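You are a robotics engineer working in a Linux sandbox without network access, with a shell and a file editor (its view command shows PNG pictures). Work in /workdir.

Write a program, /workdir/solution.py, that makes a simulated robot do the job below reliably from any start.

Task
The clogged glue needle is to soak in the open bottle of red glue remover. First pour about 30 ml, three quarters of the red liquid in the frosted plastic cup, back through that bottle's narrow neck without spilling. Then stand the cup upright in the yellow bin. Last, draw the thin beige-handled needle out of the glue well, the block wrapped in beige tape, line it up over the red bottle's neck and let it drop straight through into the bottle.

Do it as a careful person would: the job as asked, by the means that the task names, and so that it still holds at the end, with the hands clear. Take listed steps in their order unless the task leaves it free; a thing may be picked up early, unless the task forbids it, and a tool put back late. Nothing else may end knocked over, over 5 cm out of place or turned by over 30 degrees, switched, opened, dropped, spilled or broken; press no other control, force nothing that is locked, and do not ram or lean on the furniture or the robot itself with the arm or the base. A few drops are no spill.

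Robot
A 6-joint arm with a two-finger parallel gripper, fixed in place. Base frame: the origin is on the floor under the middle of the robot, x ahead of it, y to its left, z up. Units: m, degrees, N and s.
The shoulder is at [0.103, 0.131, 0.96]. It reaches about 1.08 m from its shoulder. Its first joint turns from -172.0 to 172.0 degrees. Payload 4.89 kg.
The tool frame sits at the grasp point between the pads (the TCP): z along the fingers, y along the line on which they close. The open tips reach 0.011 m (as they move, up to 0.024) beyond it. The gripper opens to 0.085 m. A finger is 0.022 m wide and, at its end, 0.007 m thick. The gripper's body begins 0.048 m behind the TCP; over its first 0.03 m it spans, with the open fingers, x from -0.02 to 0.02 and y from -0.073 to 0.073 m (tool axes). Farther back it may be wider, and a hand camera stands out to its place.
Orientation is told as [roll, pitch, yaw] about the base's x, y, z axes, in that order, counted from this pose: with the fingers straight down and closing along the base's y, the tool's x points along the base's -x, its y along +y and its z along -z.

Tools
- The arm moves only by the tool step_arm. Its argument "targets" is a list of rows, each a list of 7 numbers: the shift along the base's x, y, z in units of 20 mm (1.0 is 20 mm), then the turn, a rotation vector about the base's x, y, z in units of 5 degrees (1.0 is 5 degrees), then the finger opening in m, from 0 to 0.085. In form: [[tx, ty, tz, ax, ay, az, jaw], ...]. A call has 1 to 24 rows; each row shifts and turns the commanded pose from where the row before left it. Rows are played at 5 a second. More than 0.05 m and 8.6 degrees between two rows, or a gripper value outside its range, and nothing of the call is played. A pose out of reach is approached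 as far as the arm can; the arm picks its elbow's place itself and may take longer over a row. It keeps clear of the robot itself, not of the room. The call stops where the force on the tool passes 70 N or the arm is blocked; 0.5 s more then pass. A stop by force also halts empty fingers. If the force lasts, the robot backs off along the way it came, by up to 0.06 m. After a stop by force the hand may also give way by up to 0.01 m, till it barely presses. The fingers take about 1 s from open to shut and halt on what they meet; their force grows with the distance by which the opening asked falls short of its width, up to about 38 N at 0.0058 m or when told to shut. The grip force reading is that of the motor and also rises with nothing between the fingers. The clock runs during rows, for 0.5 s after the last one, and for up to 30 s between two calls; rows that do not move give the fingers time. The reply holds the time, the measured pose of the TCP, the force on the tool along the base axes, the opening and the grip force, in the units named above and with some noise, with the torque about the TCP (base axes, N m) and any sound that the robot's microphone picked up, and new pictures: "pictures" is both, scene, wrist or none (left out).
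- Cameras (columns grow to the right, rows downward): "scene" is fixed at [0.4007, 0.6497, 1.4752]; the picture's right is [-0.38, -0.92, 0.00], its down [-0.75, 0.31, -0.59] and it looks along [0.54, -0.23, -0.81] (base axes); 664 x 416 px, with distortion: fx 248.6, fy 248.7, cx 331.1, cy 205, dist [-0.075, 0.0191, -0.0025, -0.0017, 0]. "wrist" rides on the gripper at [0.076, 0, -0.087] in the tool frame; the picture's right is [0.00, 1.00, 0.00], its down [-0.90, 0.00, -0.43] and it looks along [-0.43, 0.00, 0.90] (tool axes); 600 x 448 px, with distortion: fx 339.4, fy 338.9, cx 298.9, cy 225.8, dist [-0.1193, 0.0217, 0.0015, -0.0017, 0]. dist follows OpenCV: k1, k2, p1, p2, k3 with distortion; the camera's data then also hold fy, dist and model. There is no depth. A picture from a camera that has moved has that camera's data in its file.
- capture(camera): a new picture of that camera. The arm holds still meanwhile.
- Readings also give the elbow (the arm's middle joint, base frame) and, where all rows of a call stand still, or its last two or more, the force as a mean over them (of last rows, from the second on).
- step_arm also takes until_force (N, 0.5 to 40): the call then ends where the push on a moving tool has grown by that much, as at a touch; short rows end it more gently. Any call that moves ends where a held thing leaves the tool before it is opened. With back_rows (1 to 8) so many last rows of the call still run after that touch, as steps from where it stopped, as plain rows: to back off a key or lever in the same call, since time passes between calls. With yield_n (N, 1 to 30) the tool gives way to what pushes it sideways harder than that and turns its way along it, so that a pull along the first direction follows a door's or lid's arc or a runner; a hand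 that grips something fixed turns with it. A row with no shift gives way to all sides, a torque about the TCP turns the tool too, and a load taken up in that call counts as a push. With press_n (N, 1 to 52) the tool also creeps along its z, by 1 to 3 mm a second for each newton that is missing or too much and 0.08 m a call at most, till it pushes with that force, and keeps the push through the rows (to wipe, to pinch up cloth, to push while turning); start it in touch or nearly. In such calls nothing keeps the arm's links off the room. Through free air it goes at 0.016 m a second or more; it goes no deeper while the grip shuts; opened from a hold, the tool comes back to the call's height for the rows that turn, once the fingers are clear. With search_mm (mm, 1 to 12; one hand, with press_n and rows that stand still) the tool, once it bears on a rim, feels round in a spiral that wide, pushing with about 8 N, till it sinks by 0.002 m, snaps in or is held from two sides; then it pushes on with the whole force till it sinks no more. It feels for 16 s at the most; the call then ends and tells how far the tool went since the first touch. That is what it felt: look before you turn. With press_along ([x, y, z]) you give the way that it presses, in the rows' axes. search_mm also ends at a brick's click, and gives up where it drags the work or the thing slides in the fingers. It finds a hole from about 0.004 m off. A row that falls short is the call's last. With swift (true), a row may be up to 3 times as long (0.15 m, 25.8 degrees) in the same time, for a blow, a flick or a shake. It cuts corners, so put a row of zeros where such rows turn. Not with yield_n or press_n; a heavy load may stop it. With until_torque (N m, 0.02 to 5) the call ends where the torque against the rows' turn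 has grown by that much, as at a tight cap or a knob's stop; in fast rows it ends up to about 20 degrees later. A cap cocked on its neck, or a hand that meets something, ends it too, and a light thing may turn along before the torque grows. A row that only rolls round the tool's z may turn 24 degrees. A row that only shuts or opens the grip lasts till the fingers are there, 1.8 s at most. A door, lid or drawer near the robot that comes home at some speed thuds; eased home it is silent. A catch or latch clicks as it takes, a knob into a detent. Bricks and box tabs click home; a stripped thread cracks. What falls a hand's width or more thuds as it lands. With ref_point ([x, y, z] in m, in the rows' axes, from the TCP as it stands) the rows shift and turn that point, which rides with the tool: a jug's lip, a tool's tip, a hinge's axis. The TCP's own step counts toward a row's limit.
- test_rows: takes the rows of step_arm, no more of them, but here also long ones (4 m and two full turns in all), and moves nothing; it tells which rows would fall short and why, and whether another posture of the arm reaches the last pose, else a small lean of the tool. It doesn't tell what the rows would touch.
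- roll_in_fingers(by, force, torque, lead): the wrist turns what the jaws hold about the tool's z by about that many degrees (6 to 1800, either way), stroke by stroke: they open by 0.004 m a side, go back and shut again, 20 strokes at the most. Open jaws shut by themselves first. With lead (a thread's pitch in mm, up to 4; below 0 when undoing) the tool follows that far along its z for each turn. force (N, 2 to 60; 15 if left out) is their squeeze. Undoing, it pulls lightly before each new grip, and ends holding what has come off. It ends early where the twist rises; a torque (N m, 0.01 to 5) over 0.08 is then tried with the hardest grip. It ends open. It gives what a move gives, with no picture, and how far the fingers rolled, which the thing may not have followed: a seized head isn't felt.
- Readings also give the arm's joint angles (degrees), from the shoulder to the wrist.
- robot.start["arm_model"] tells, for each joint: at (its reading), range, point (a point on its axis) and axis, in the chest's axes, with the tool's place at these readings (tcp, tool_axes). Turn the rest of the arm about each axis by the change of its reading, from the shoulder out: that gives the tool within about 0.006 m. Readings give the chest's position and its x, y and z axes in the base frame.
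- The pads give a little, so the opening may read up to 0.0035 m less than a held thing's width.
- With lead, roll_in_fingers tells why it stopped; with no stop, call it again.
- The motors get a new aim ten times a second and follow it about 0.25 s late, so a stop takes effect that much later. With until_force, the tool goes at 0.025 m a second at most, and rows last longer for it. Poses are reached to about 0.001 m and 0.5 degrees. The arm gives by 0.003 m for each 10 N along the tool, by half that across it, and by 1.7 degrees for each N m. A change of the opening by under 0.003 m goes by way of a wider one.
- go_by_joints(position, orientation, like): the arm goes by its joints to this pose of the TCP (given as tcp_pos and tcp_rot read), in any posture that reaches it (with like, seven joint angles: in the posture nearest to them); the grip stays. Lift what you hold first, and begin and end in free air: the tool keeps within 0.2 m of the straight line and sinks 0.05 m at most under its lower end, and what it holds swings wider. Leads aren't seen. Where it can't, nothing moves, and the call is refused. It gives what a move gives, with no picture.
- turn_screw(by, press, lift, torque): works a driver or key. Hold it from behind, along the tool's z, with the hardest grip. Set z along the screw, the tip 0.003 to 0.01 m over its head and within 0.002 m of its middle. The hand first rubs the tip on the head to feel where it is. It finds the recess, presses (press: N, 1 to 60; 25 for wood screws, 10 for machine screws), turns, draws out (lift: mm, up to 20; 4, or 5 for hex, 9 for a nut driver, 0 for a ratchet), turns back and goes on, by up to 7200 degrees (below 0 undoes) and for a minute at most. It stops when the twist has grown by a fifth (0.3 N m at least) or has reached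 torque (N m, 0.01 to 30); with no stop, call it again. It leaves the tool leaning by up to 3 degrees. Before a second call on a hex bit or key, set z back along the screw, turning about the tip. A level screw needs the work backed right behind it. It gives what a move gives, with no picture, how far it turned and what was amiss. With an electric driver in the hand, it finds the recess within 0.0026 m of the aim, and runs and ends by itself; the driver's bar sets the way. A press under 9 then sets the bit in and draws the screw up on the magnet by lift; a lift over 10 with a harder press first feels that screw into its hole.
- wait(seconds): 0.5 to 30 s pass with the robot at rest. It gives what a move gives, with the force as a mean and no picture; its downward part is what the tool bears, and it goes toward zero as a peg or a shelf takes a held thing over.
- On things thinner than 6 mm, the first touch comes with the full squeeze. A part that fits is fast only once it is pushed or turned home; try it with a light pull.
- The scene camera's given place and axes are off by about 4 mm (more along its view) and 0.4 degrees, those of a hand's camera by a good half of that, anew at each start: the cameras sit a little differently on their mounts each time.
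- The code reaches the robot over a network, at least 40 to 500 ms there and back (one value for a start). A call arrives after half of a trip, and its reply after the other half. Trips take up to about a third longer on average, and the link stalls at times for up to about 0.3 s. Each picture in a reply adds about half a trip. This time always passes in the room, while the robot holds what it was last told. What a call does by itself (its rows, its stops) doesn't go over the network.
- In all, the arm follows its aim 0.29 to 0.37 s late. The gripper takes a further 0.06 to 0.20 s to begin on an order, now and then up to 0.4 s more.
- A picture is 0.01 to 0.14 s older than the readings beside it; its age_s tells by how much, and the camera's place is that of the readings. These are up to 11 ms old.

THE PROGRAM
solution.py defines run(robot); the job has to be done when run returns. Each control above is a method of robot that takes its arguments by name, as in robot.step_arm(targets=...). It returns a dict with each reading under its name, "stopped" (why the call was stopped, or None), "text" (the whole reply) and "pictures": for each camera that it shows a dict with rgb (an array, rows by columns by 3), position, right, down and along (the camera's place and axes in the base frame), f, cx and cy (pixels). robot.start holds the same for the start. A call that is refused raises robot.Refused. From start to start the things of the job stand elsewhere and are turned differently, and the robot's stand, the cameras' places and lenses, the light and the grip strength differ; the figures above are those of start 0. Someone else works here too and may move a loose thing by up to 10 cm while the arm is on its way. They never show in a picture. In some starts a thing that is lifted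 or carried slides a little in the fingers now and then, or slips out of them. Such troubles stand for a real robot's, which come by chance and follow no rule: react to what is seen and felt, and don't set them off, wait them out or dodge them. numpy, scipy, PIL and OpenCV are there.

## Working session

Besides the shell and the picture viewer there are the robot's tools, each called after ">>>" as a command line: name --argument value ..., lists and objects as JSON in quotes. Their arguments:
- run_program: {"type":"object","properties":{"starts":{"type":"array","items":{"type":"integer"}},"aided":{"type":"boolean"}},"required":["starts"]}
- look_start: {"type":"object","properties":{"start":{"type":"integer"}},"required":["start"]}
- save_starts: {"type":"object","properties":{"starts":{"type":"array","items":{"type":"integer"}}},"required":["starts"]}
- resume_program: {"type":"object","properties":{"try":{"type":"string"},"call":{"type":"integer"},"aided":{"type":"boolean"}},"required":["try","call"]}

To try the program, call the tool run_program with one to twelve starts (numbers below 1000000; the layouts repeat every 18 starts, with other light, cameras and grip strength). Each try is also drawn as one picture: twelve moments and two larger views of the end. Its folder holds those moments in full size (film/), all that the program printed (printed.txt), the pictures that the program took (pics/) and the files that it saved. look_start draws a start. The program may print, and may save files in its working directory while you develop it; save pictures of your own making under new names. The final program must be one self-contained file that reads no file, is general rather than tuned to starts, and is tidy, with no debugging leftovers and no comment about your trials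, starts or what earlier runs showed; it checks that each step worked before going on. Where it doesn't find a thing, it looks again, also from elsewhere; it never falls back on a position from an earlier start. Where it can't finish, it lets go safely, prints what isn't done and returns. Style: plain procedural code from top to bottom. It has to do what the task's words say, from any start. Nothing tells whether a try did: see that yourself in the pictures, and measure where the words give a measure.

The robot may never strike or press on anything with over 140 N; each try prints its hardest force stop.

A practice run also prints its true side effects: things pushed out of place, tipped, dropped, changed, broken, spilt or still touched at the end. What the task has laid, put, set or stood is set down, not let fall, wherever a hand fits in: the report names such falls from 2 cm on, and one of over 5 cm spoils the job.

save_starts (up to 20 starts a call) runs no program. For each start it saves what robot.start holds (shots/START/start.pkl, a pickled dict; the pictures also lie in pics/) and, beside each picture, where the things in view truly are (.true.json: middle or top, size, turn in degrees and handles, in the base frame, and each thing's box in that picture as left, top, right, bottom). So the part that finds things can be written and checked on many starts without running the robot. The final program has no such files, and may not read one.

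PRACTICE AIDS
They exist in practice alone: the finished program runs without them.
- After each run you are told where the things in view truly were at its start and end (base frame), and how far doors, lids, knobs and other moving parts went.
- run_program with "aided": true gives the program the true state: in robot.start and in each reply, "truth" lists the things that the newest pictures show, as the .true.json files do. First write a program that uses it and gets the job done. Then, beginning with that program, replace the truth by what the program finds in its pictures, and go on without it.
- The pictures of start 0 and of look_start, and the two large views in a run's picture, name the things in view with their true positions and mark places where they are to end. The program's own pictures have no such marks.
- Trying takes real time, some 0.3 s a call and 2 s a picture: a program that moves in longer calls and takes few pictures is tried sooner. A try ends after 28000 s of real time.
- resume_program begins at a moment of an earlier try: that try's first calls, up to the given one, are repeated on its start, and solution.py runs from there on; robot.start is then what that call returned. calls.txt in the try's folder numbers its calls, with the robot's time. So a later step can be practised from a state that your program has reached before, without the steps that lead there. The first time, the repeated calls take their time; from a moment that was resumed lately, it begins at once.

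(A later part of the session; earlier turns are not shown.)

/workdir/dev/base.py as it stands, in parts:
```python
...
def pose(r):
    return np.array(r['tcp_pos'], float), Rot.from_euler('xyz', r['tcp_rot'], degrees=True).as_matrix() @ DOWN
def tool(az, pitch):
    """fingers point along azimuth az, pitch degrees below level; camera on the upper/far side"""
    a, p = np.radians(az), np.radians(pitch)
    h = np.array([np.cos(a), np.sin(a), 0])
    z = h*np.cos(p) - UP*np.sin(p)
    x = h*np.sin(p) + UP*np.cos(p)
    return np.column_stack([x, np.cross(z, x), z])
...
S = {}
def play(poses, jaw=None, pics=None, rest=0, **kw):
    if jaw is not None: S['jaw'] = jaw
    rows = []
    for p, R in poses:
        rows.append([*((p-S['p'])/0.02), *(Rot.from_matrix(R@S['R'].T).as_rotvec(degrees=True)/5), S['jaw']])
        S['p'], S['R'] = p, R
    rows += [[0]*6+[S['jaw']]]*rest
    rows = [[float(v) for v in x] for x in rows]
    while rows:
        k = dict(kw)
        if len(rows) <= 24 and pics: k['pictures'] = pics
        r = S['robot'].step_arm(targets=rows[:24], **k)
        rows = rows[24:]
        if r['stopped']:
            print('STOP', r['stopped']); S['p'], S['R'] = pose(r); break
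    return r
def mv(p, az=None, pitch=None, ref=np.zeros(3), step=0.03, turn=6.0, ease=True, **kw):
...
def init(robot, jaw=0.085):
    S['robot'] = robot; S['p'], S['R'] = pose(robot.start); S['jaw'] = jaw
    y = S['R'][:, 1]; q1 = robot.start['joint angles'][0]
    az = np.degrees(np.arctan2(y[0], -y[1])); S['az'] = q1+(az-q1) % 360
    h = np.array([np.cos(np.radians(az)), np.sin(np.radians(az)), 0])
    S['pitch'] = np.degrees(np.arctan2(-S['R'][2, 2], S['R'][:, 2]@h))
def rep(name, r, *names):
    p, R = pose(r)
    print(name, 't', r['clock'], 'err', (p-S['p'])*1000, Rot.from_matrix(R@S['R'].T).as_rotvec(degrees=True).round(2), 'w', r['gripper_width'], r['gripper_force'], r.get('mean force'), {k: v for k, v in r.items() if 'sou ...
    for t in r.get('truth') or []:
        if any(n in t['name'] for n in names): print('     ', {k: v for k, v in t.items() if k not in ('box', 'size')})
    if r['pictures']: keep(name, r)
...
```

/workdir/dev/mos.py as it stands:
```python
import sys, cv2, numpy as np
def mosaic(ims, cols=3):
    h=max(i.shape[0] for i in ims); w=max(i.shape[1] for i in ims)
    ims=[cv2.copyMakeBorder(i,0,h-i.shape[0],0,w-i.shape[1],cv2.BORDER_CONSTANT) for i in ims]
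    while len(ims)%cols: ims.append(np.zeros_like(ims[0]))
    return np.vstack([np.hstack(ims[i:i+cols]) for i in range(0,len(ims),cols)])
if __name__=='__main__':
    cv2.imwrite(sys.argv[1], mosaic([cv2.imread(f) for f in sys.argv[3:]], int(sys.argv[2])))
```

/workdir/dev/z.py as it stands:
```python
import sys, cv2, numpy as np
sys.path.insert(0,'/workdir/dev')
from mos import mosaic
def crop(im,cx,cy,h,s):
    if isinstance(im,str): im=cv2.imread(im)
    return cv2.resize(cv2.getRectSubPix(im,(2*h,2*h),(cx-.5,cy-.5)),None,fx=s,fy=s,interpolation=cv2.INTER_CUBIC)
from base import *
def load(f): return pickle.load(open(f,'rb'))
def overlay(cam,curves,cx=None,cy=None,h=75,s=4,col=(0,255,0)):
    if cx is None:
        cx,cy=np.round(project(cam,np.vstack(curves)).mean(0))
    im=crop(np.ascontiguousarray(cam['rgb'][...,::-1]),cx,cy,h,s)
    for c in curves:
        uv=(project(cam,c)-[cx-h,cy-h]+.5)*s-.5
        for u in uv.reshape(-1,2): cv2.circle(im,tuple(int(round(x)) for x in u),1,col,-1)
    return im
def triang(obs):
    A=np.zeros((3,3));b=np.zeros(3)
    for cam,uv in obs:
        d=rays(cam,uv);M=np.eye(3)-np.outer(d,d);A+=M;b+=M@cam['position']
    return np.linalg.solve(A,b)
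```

View /workdir/pics/m.png

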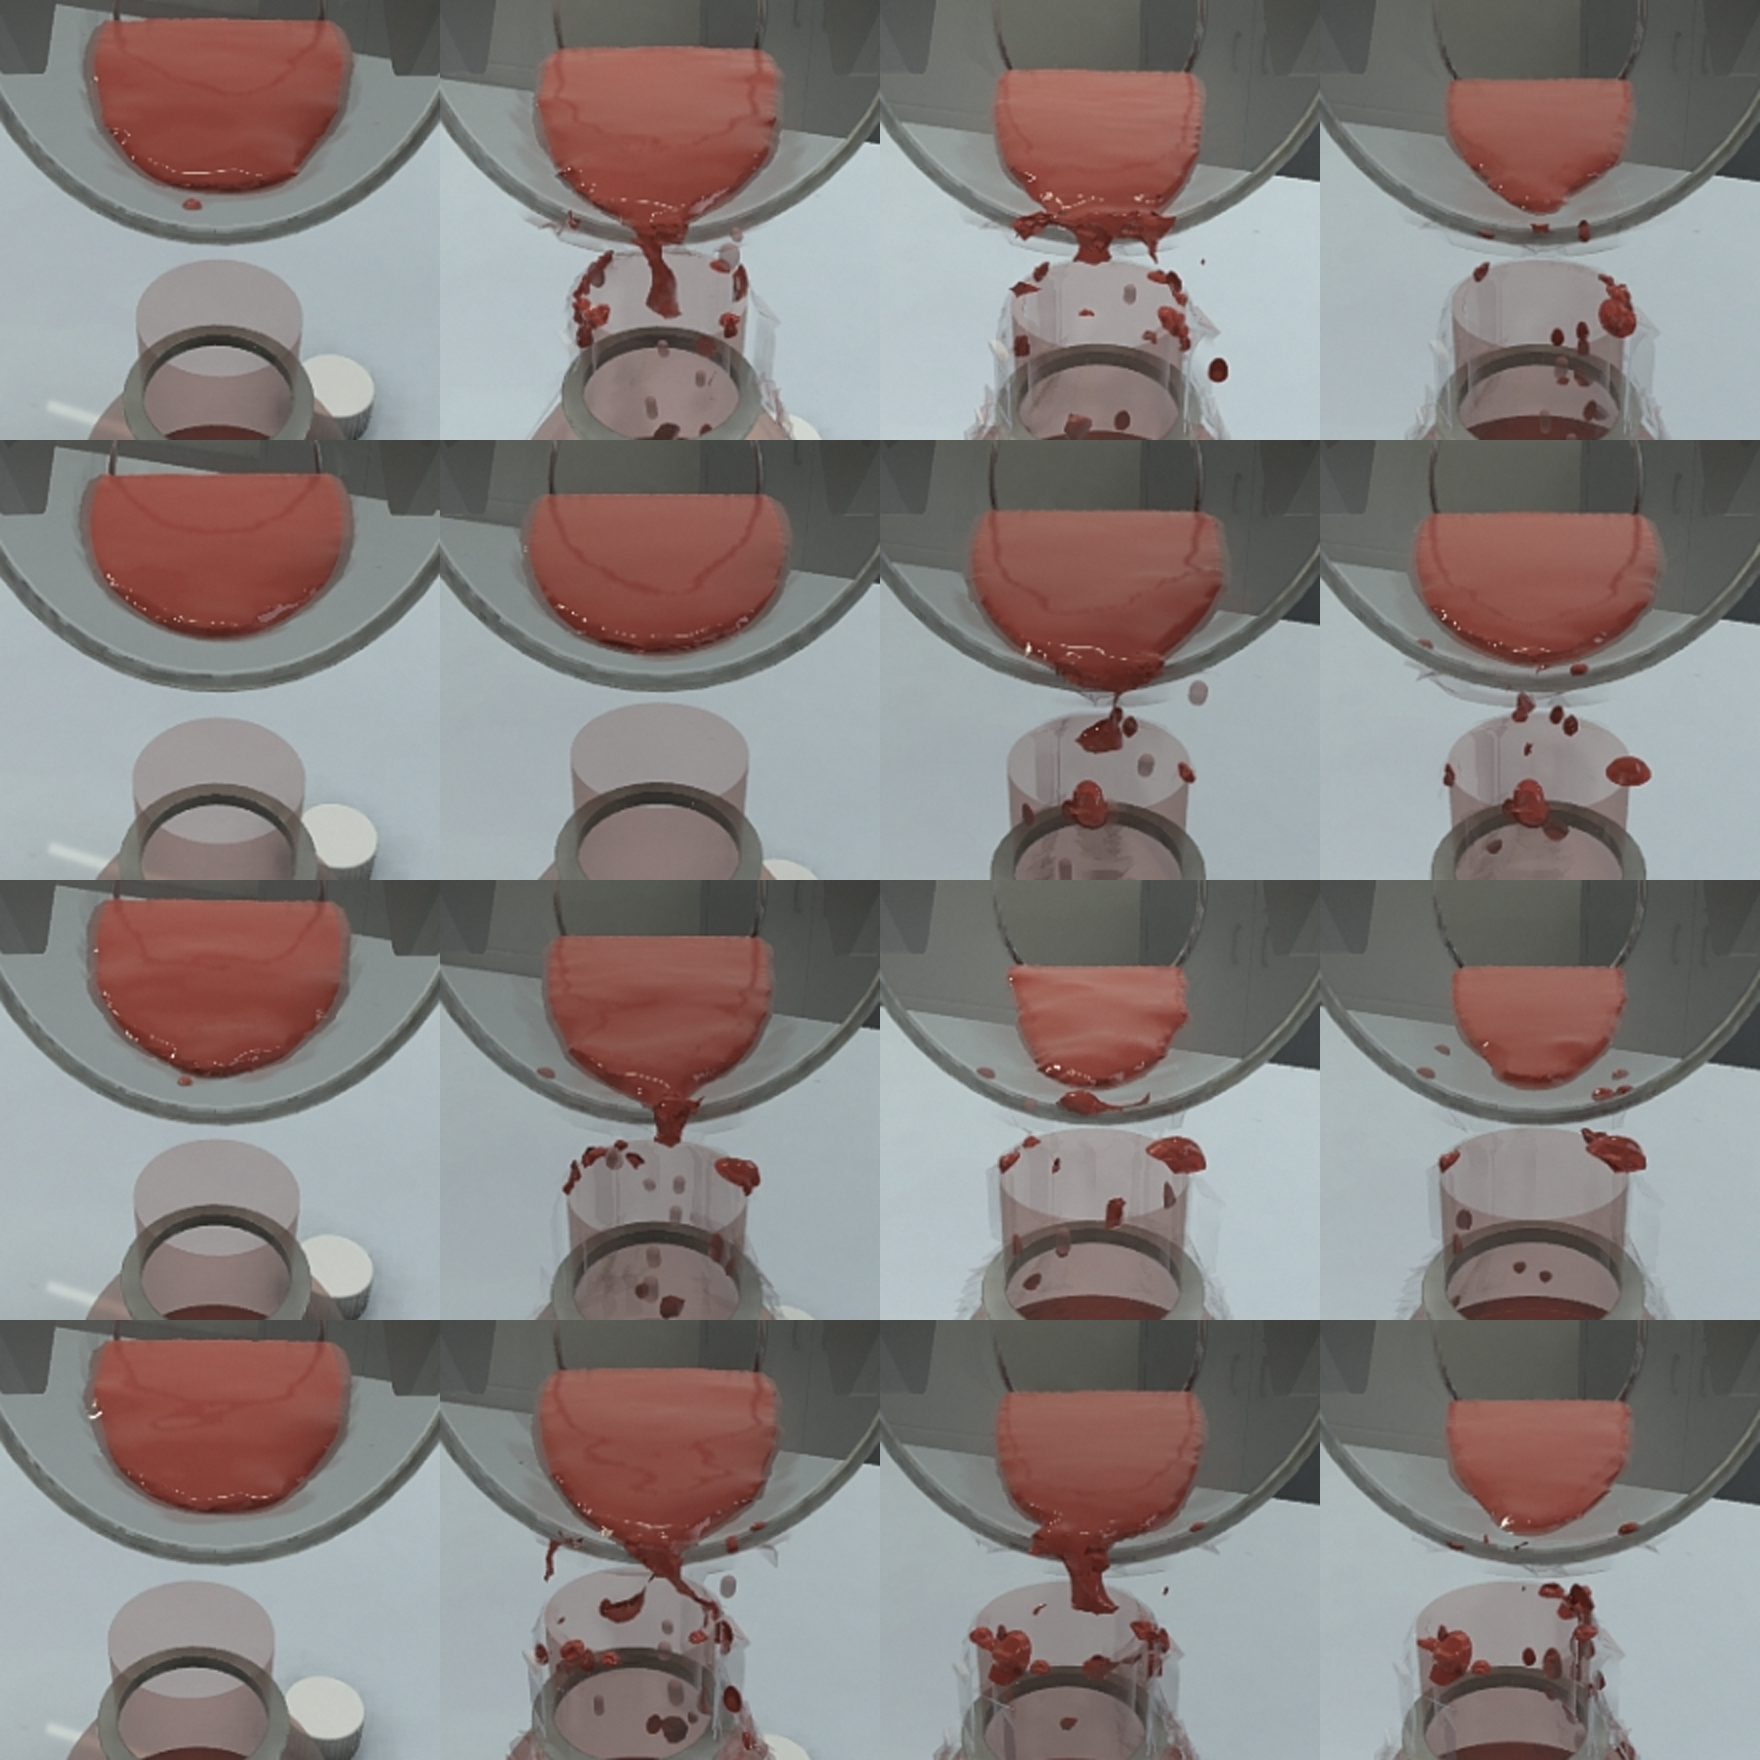

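```bash
cd /workdir; python3 - <<'E'
import sys; sys.path.insert(0,'dev')
from z import *
ims=[]
for k in (6,7,8,9):
    c=load(f'runs/00{k}_start0/e.pkl')['pictures']['scene']
    ims.append(crop(np.ascontiguousarray(c['rgb'][...,::-1]),265,320,44,5))
for k in (6,7,8,9):
    c=load(f'runs/00{k}_start0/e.pkl')['pictures']['wrist']
    ims.append(crop(np.ascontiguousarray(c['rgb'][...,::-1]),295,110,110,2))
cv2.imwrite('pics/m.png',mosaic(ims,4))
for k in (6,8):
  for n in 'abcde':
    r=load(f'runs/00{k}_start0/{n}.pkl'); print(k,n,r['clock'],r['tcp_pos'],r['tcp_rot'],r['joint angles'])
print(load('runs/008_start0/c.pkl')['text'])
E
```

```text
6 a 64.5 [0.5821, 0.8199, 0.9176] [-0.2, -32.6, 70.0] [46.5, 60.3, 0.0, 44.5, 135.3, 77.8, -20.1]
6 b 68.7 [0.5801, 0.8158, 0.9193] [-0.1, -40.9, 69.9] [45.6, 57.9, 0.0, 54.0, 150.2, 74.4, -18.9]
6 c 71.3 [0.5805, 0.8147, 0.9219] [0.1, -44.7, 69.7] [45.2, 57.5, 0.0, 56.7, 156.2, 72.9, -18.0]
6 d 74.3 [0.5805, 0.8147, 0.9219] [0.1, -44.7, 69.8] [45.2, 57.5, 0.0, 56.7, 156.2, 72.8, -18.0]
6 e 78.7 [0.568, 0.7834, 0.9419] [0.1, -28.8, 69.9] [45.8, 53.6, 0.0, 51.7, 131.9, 78.5, -21.4]
8 a 64.5 [0.5824, 0.8196, 0.9178] [-0.2, -32.7, 70.0] [46.5, 60.2, 0.0, 44.7, 135.4, 77.7, -20.1]
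8 b 89.2 [0.5823, 0.8198, 0.9183] [-0.1, -41.4, 69.9] [45.6, 58.6, 0.0, 52.9, 150.4, 74.2, -18.7]
8 c 102.0 [0.5825, 0.819, 0.9179] [-0.4, -45.8, 70.2] [45.2, 58.5, 0.0, 56.2, 157.8, 72.7, -17.9]
8 d 105.0 [0.5825, 0.819, 0.9179] [-0.4, -45.8, 70.2] [45.2, 58.5, 0.0, 56.2, 157.8, 72.7, -17.9]
8 e 109.3 [0.5705, 0.7874, 0.9388] [0.1, -29.7, 70.0] [45.8, 54.2, 0.0, 51.4, 133.1, 78.1, -21.4]
clock: 102.0
tcp_pos: [0.5825, 0.819, 0.9179]
tcp_rot: [-0.4, -45.8, 70.2]
force: [-0.2, -0.4, 0.2]
wrist_torque: [-0.04, 0.02, 0.0]
gripper_width: 0.0647
gripper_force: 20.0
joint angles: [45.2, 58.5, 0.0, 56.2, 157.8, 72.7, -17.9]
elbow: [0.308, 0.2625, 1.1814]
joints allow a turn about the tool's z of: [190.0, -150.0]
chest position: [0.0, 0.0, 0.9599]
chest axes: [[1.0, 0.0, 0.0], [0.0, 1.0, 0.0], [0.0, 0.0, 1.0]]
```

View /workdir/pics/m.png

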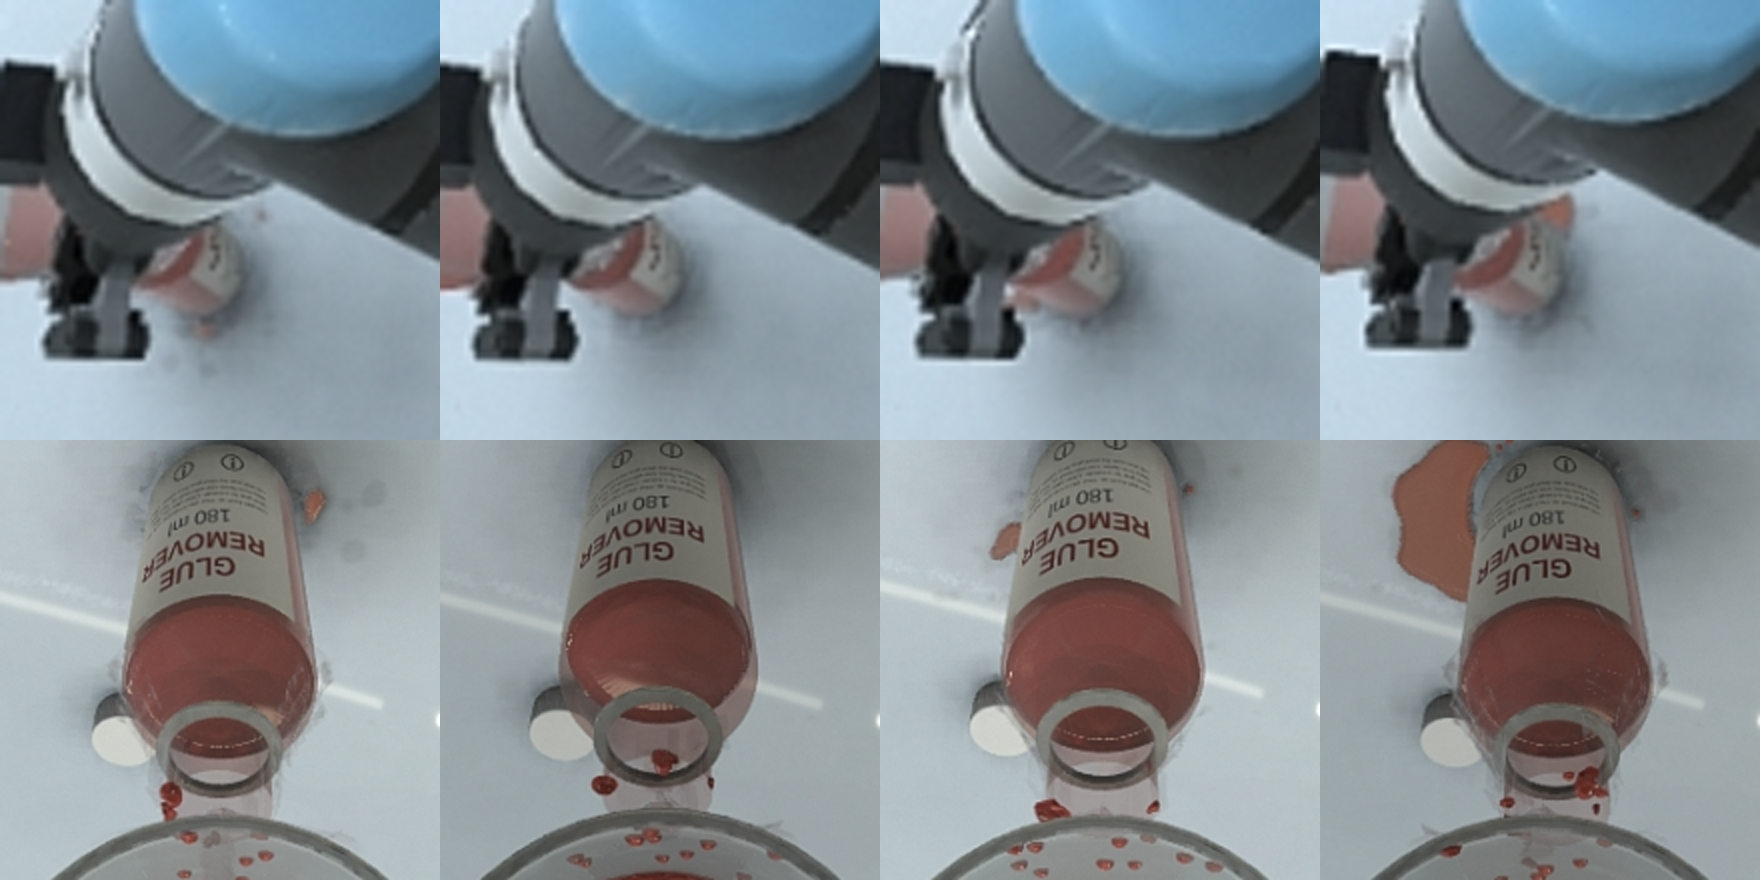

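```bash
cd /workdir; cat > dev/e5.py <<'E'
def run(robot):
    init(robot)
    r=mv([0.42,0.48,1.0],225,90,rest=2)
    for t,a in [((0.002,0.004,0.006),(0,0,0)),((-0.003,0,0),(0,0,0)),((-0.006,0,0),(0,0,0)),((0.012,-0.016,-0.007),(0,0,0)),((0,0,0),(0.015,-0.0055,0.003)),((0.01,0,0),(-0.015,0.0055,-0.003)),((0.002,0.003,0),(0.034,0.026,0))]:
        p0,R0=pose(r)
        for i in range(5): r=robot.step_arm(targets=[[*t,*a,0.085]]*24)
        p,R=pose(r)
        print(t,a,(p-p0)/0.02/120,Rot.from_matrix(R@R0.T).as_rotvec(degrees=True)/5/120)
    S['p'],S['R']=pose(r)
    c=np.array([0.50,0.48,0.75])
    for i,(az,pi,d) in enumerate([(225,90,0.33),(225,120,0.3),(135,90,0.33),(135,115,0.28),(315,90,0.33),(315,70,0.3),(385,60,0.3),(385,85,0.33)]):
        R=tool(az,pi); p=c-R@np.array([-0.43,0,0.903])*d-R@np.array([0.076,0,-0.087])
        r=mv(p,az,pi,turn=8,pics='both' if i in (0,2) else 'wrist',rest=1); rep('v%d'%i,r)
    for w in (0.06,0.03,0.012,0.0):
        r=play([],jaw=w,rest=5,pics='both'); rep('w%g'%w,r)
E
cat dev/base.py dev/e5.py > solution.py
```

```text
(no output)
```

>>> run_program --starts '[0,1,17]' --aided true

```text
start 0: the program crashed; ended at 208 s after 38 calls; force stops 0; side effects: none; picture: runs/010_start0/film.png
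truly, at the start (base frame, m): frosted plastic cup middle [0.497, 0.601, 0.793], turned -27.0 degrees; glue remover bottle middle [0.568, 0.781, 0.816], turned -6.0 degrees; reject bin top [0.83, 0.198, 0.754], turned -26.0 degrees
truly, at the end (base frame, m): frosted plastic cup middle [0.497, 0.601, 0.793], turned -27.0 degrees; glue remover bottle middle [0.568, 0.781, 0.816], turned -6.0 degrees; tank hull middle [0.437, 0.463, 0.762], turned -58.0 degrees; armour plate middle [0.465, 0.547, 0.751], turned 5.0 degrees; black dipping cap middle [0.531, 0.493, 0.754], turned -45.0 degrees; tweezer arm middle [0.516, 0.364, 0.757], turned to -0.0 degrees (shut 0.0, open 6.0); taped glue well middle [0.585, 0.514, 0.769], turned -45.0 degrees; steel tweezers middle [0.523, 0.368, 0.757], turned 123.0 degrees; hook dish middle [0.582, 0.424, 0.757], turned -45.0 degrees; lid middle [0.689, 0.617, 0.868], turned 115.0 degrees; hatch cover middle [0.659, 0.487, 0.751], turned 15.0 degrees; hatch cover middle [0.671, 0.507, 0.752], turned -45.0 degrees; stowage box middle [0.681, 0.488, 0.753], turned -45.0 degrees; plate dish middle [0.681, 0.422, 0.757], turned -45.0 degrees; hatch cover middle [0.685, 0.498, 0.755], turned 155.0 degrees; spare wheel middle [0.684, 0.499, 0.753], turned -45.0 degrees
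truly, parts that move: tweezer arm turns from 0 (shut) to 6 (open) degrees: -0 at the start, -0 to -0 on the way, -0 at the end
(0.002, 0.004, 0.006) (0, 0, 0) [0.     0.0042 0.0051] [-0.      0.     -0.0002]
(-0.003, 0, 0) (0, 0, 0) [-0.0048  0.0002 -0.0004] [ 0.     -0.      0.0002]
(-0.006, 0, 0) (0, 0, 0) [-0.0053 -0.0002  0.    ] [-0.      0.     -0.0002]
(0.012, -0.016, -0.007) (0, 0, 0) [ 0.0099 -0.0144 -0.0046] [ 0.     -0.      0.0002]
(0, 0, 0) (0.015, -0.0055, 0.003) [ 0.0001 -0.0002 -0.0001] [ 0.0138 -0.0057  0.0024]
(0.01, 0, 0) (-0.015, 0.0055, -0.003) [0.0104 0.     0.    ] [-0.0139  0.0058 -0.0024]
(0.002, 0.003, 0) (0.034, 0.026, 0) [-0.0005  0.0048 -0.    ] [ 0.0339  0.0261 -0.0002]
Traceback (most recent call last):
  File "solution.py", line 134, in run
    r=mv(p,az,pi,turn=8,pics='both' if i in (0,2) else 'wrist',rest=1); rep('v%d'%i,r)
  File "solution.py", line 104, in mv
    return play(L, **kw)
  File "solution.py", line 89, in play
    r = S['robot'].step_arm(targets=rows[:24], **k)
Refused: row 1 steps farther than a row can; nothing moved

start 1: the program crashed; ended at 199 s after 37 calls; force stops 0; side effects: none; picture: runs/010_start1/film.png
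truly, at the start (base frame, m): frosted plastic cup middle [0.543, 0.652, 0.793], turned 138.0 degrees; glue remover bottle middle [0.742, 0.697, 0.816], turned -67.0 degrees; glue needle middle [0.583, 0.52, 0.788], turned -44.0 degrees
truly, at the end (base frame, m): frosted plastic cup middle [0.543, 0.652, 0.793], turned 138.0 degrees; glue remover bottle middle [0.742, 0.697, 0.816], turned -67.0 degrees; tank hull middle [0.437, 0.462, 0.762], turned -58.0 degrees; armour plate middle [0.465, 0.547, 0.751], turned 5.0 degrees; black dipping cap middle [0.531, 0.493, 0.754], turned -45.0 degrees; tweezer arm middle [0.517, 0.364, 0.757], turned to -0.0 degrees (shut 0.0, open 6.0); taped glue well middle [0.585, 0.514, 0.769], turned -45.0 degrees; steel tweezers middle [0.523, 0.367, 0.757], turned 123.0 degrees; hook dish middle [0.583, 0.424, 0.757], turned -45.0 degrees; lid middle [0.69, 0.617, 0.868], turned 115.0 degrees; hatch cover middle [0.659, 0.486, 0.751], turned 15.0 degrees; hatch cover middle [0.671, 0.507, 0.752], turned -45.0 degrees; hatch cover middle [0.675, 0.52, 0.752], turned -5.0 degrees; stowage box middle [0.681, 0.488, 0.753], turned -45.0 degrees; plate dish middle [0.682, 0.422, 0.757], turned -45.0 degrees; hatch cover middle [0.685, 0.498, 0.755], turned 155.0 degrees
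truly, parts that move: tweezer arm turns from 0 (shut) to 6 (open) degrees: -0 at the start, -0 to -0 on the way, -0 at the end
(0.002, 0.004, 0.006) (0, 0, 0) [0.0002 0.0045 0.0054] [0. 0. 0.]
(-0.003, 0, 0) (0, 0, 0) [-0.0053 -0.0003 -0.0004] [0. 0. 0.]
(-0.006, 0, 0) (0, 0, 0) [-0.0052  0.0002  0.0006] [0. 0. 0.]
(0.012, -0.016, -0.007) (0, 0, 0) [ 0.0097 -0.0152 -0.0051] [0. 0. 0.]
(0, 0, 0) (0.015, -0.0055, 0.003) [ 0.0003  0.0005 -0.0006] [ 0.0138 -0.0064  0.0021]
(0.01, 0, 0) (-0.015, 0.0055, -0.003) [ 0.0098 -0.0001  0.0009] [-0.0137  0.0062 -0.0014]
(0.002, 0.003, 0) (0.034, 0.026, 0) [ 0.0001  0.005  -0.0004] [ 0.0335  0.0261 -0.0001]
Traceback (most recent call last):
  File "solution.py", line 134, in run
    r=mv(p,az,pi,turn=8,pics='both' if i in (0,2) else 'wrist',rest=1); rep('v%d'%i,r)
  File "solution.py", line 104, in mv
    return play(L, **kw)
  File "solution.py", line 89, in play
    r = S['robot'].step_arm(targets=rows[:24], **k)
Refused: row 1 steps farther than a row can; nothing moved

start 17: the program crashed; ended at 201 s after 37 calls; force stops 0; side effects: none; picture: runs/010_start17/film.png
truly, at the start (base frame, m): frosted plastic cup middle [0.523, 0.69, 0.793], turned 37.0 degrees; glue remover bottle middle [0.507, 0.892, 0.816], turned -150.0 degrees; glue needle middle [0.547, 0.556, 0.788], turned -44.0 degrees
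truly, at the end (base frame, m): frosted plastic cup middle [0.523, 0.69, 0.793], turned 37.0 degrees; glue remover bottle middle [0.507, 0.892, 0.816], turned -150.0 degrees; glue needle middle [0.547, 0.556, 0.788], turned -44.0 degrees; tank hull middle [0.401, 0.498, 0.762], turned -58.0 degrees; tweezer arm middle [0.481, 0.4, 0.757], turned to -0.0 degrees (shut 0.0, open 6.0); steel tweezers middle [0.488, 0.403, 0.757], turned 123.0 degrees; black dipping cap middle [0.495, 0.529, 0.754], turned -45.0 degrees; hook dish middle [0.547, 0.459, 0.757], turned -45.0 degrees; taped glue well middle [0.549, 0.55, 0.769], turned -45.0 degrees; armour plate middle [0.429, 0.583, 0.751], turned 5.0 degrees; lid middle [0.654, 0.652, 0.868], turned 115.0 degrees; plate dish middle [0.646, 0.458, 0.757], turned -45.0 degrees; wheel dish middle [0.662, 0.55, 0.757], turned -45.0 degrees; glue bottle middle [0.654, 0.652, 0.811], turned 115.0 degrees; hatch dish middle [0.676, 0.365, 0.757], turned -45.0 degrees; domed cream lid middle [0.725, 0.596, 0.779], turned -45.0 degrees
truly, parts that move: tweezer arm turns from 0 (shut) to 6 (open) degrees: -0 at the start, -0 to -0 on the way, -0 at the end
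(0.002, 0.004, 0.006) (0, 0, 0) [-0.0001  0.005   0.0051] [0. 0. 0.]
(-0.003, 0, 0) (0, 0, 0) [-0.0047  0.      0.    ] [0. 0. 0.]
(-0.006, 0, 0) (0, 0, 0) [-0.0052  0.0001  0.    ] [0. 0. 0.]
(0.012, -0.016, -0.007) (0, 0, 0) [ 0.0098 -0.0147 -0.0049] [0. 0. 0.]
(0, 0, 0) (0.015, -0.0055, 0.003) [ 0.     -0.0003 -0.0001] [ 0.0137 -0.006   0.0025]
(0.01, 0, 0) (-0.015, 0.0055, -0.003) [0.0098 0.     0.0002] [-0.0137  0.006  -0.0025]
(0.002, 0.003, 0) (0.034, 0.026, 0) [ 0.0002  0.005  -0.0001] [0.0339 0.0261 0.0001]
Traceback (most recent call last):
  File "solution.py", line 134, in run
    r=mv(p,az,pi,turn=8,pics='both' if i in (0,2) else 'wrist',rest=1); rep('v%d'%i,r)
  File "solution.py", line 104, in mv
    return play(L, **kw)
  File "solution.py", line 89, in play
    r = S['robot'].step_arm(targets=rows[:24], **k)
Refused: row 1 steps farther than a row can; nothing moved
```

```bash
cd /workdir; cat runs/010_start0/printed.txt; ls -l --time-style=full-iso runs/010_start*/v0.pkl runs/010_start*/printed.txt
```

```text
(0.002, 0.004, 0.006) (0, 0, 0) [0.     0.0042 0.0051] [-0.      0.     -0.0002]
(-0.003, 0, 0) (0, 0, 0) [-0.0048  0.0002 -0.0004] [ 0.     -0.      0.0002]
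(-0.006, 0, 0) (0, 0, 0) [-0.0053 -0.0002  0.    ] [-0.      0.     -0.0002]
(0.012, -0.016, -0.007) (0, 0, 0) [ 0.0099 -0.0144 -0.0046] [ 0.     -0.      0.0002]
(0, 0, 0) (0.015, -0.0055, 0.003) [ 0.0001 -0.0002 -0.0001] [ 0.0138 -0.0057  0.0024]
(0.01, 0, 0) (-0.015, 0.0055, -0.003) [0.0104 0.     0.    ] [-0.0139  0.0058 -0.0024]
(0.002, 0.003, 0) (0.034, 0.026, 0) [-0.0005  0.0048 -0.    ] [ 0.0339  0.0261 -0.0002]
Traceback (most recent call last):
  File "solution.py", line 134, in run
    r=mv(p,az,pi,turn=8,pics='both' if i in (0,2) else 'wrist',rest=1); rep('v%d'%i,r)
  File "solution.py", line 104, in mv
    return play(L, **kw)
  File "solution.py", line 89, in play
    r = S['robot'].step_arm(targets=rows[:24], **k)
Refused: row 1 steps farther than a row can; nothing moved
-rw-r--r-- 1 agent agent 1366 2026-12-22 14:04:12.375746765 +0000 runs/010_start0/printed.txt
-rw-r--r-- 1 agent agent 1309 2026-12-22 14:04:02.071746331 +0000 runs/010_start1/printed.txt
-rw-r--r-- 1 agent agent 1306 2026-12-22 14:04:02.183746335 +0000 runs/010_start17/printed.txtls: cannot access 'runs/010_start*/v0.pkl': No such file or directory
```

```bash
cd /workdir; python3 - <<'E'
s=open('dev/base.py').read()
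s=s.replace("""        rows.append([*((p-S['p'])/0.02), *(Rot.from_matrix(R@S['R'].T).as_rotvec(degrees=True)/5), S['jaw']])
        S['p'], S['R'] = p, R
""","""        d = np.round(p-S['p'], 4); w = np.round(Rot.from_matrix(R@S['R'].T).as_rotvec(degrees=True), 2)
        rows.append([*(d/0.02), *(w/5), S['jaw']])
        S['p'], S['R'] = S['p']+d, Rot.from_rotvec(w, degrees=True).as_matrix()@S['R']
""")
open('dev/base.py','w').write(s)
E
cat > dev/e5.py <<'E'
def run(robot):
    init(robot)
    c=np.array([0.50,0.48,0.75])
    for i,(az,pi,d) in enumerate([(225,90,0.33),(225,120,0.3),(135,90,0.33),(135,115,0.30),(315,90,0.33),(315,70,0.3),(385,60,0.3),(385,85,0.33)]):
        R=tool(az,pi); p=c-R@np.array([-0.43,0,0.903])*d-R@np.array([0.076,0,-0.087])
        r=mv(p,az,pi,turn=8,pics='both' if i in (0,2) else 'wrist',rest=1); rep('v%d'%i,r)
    for w in (0.06,0.03,0.012,0.0):
        r=play([],jaw=w,rest=5,pics='both'); rep('w%g'%w,r)
E
cat dev/base.py dev/e5.py > solution.py
```

```text
(no output)
```

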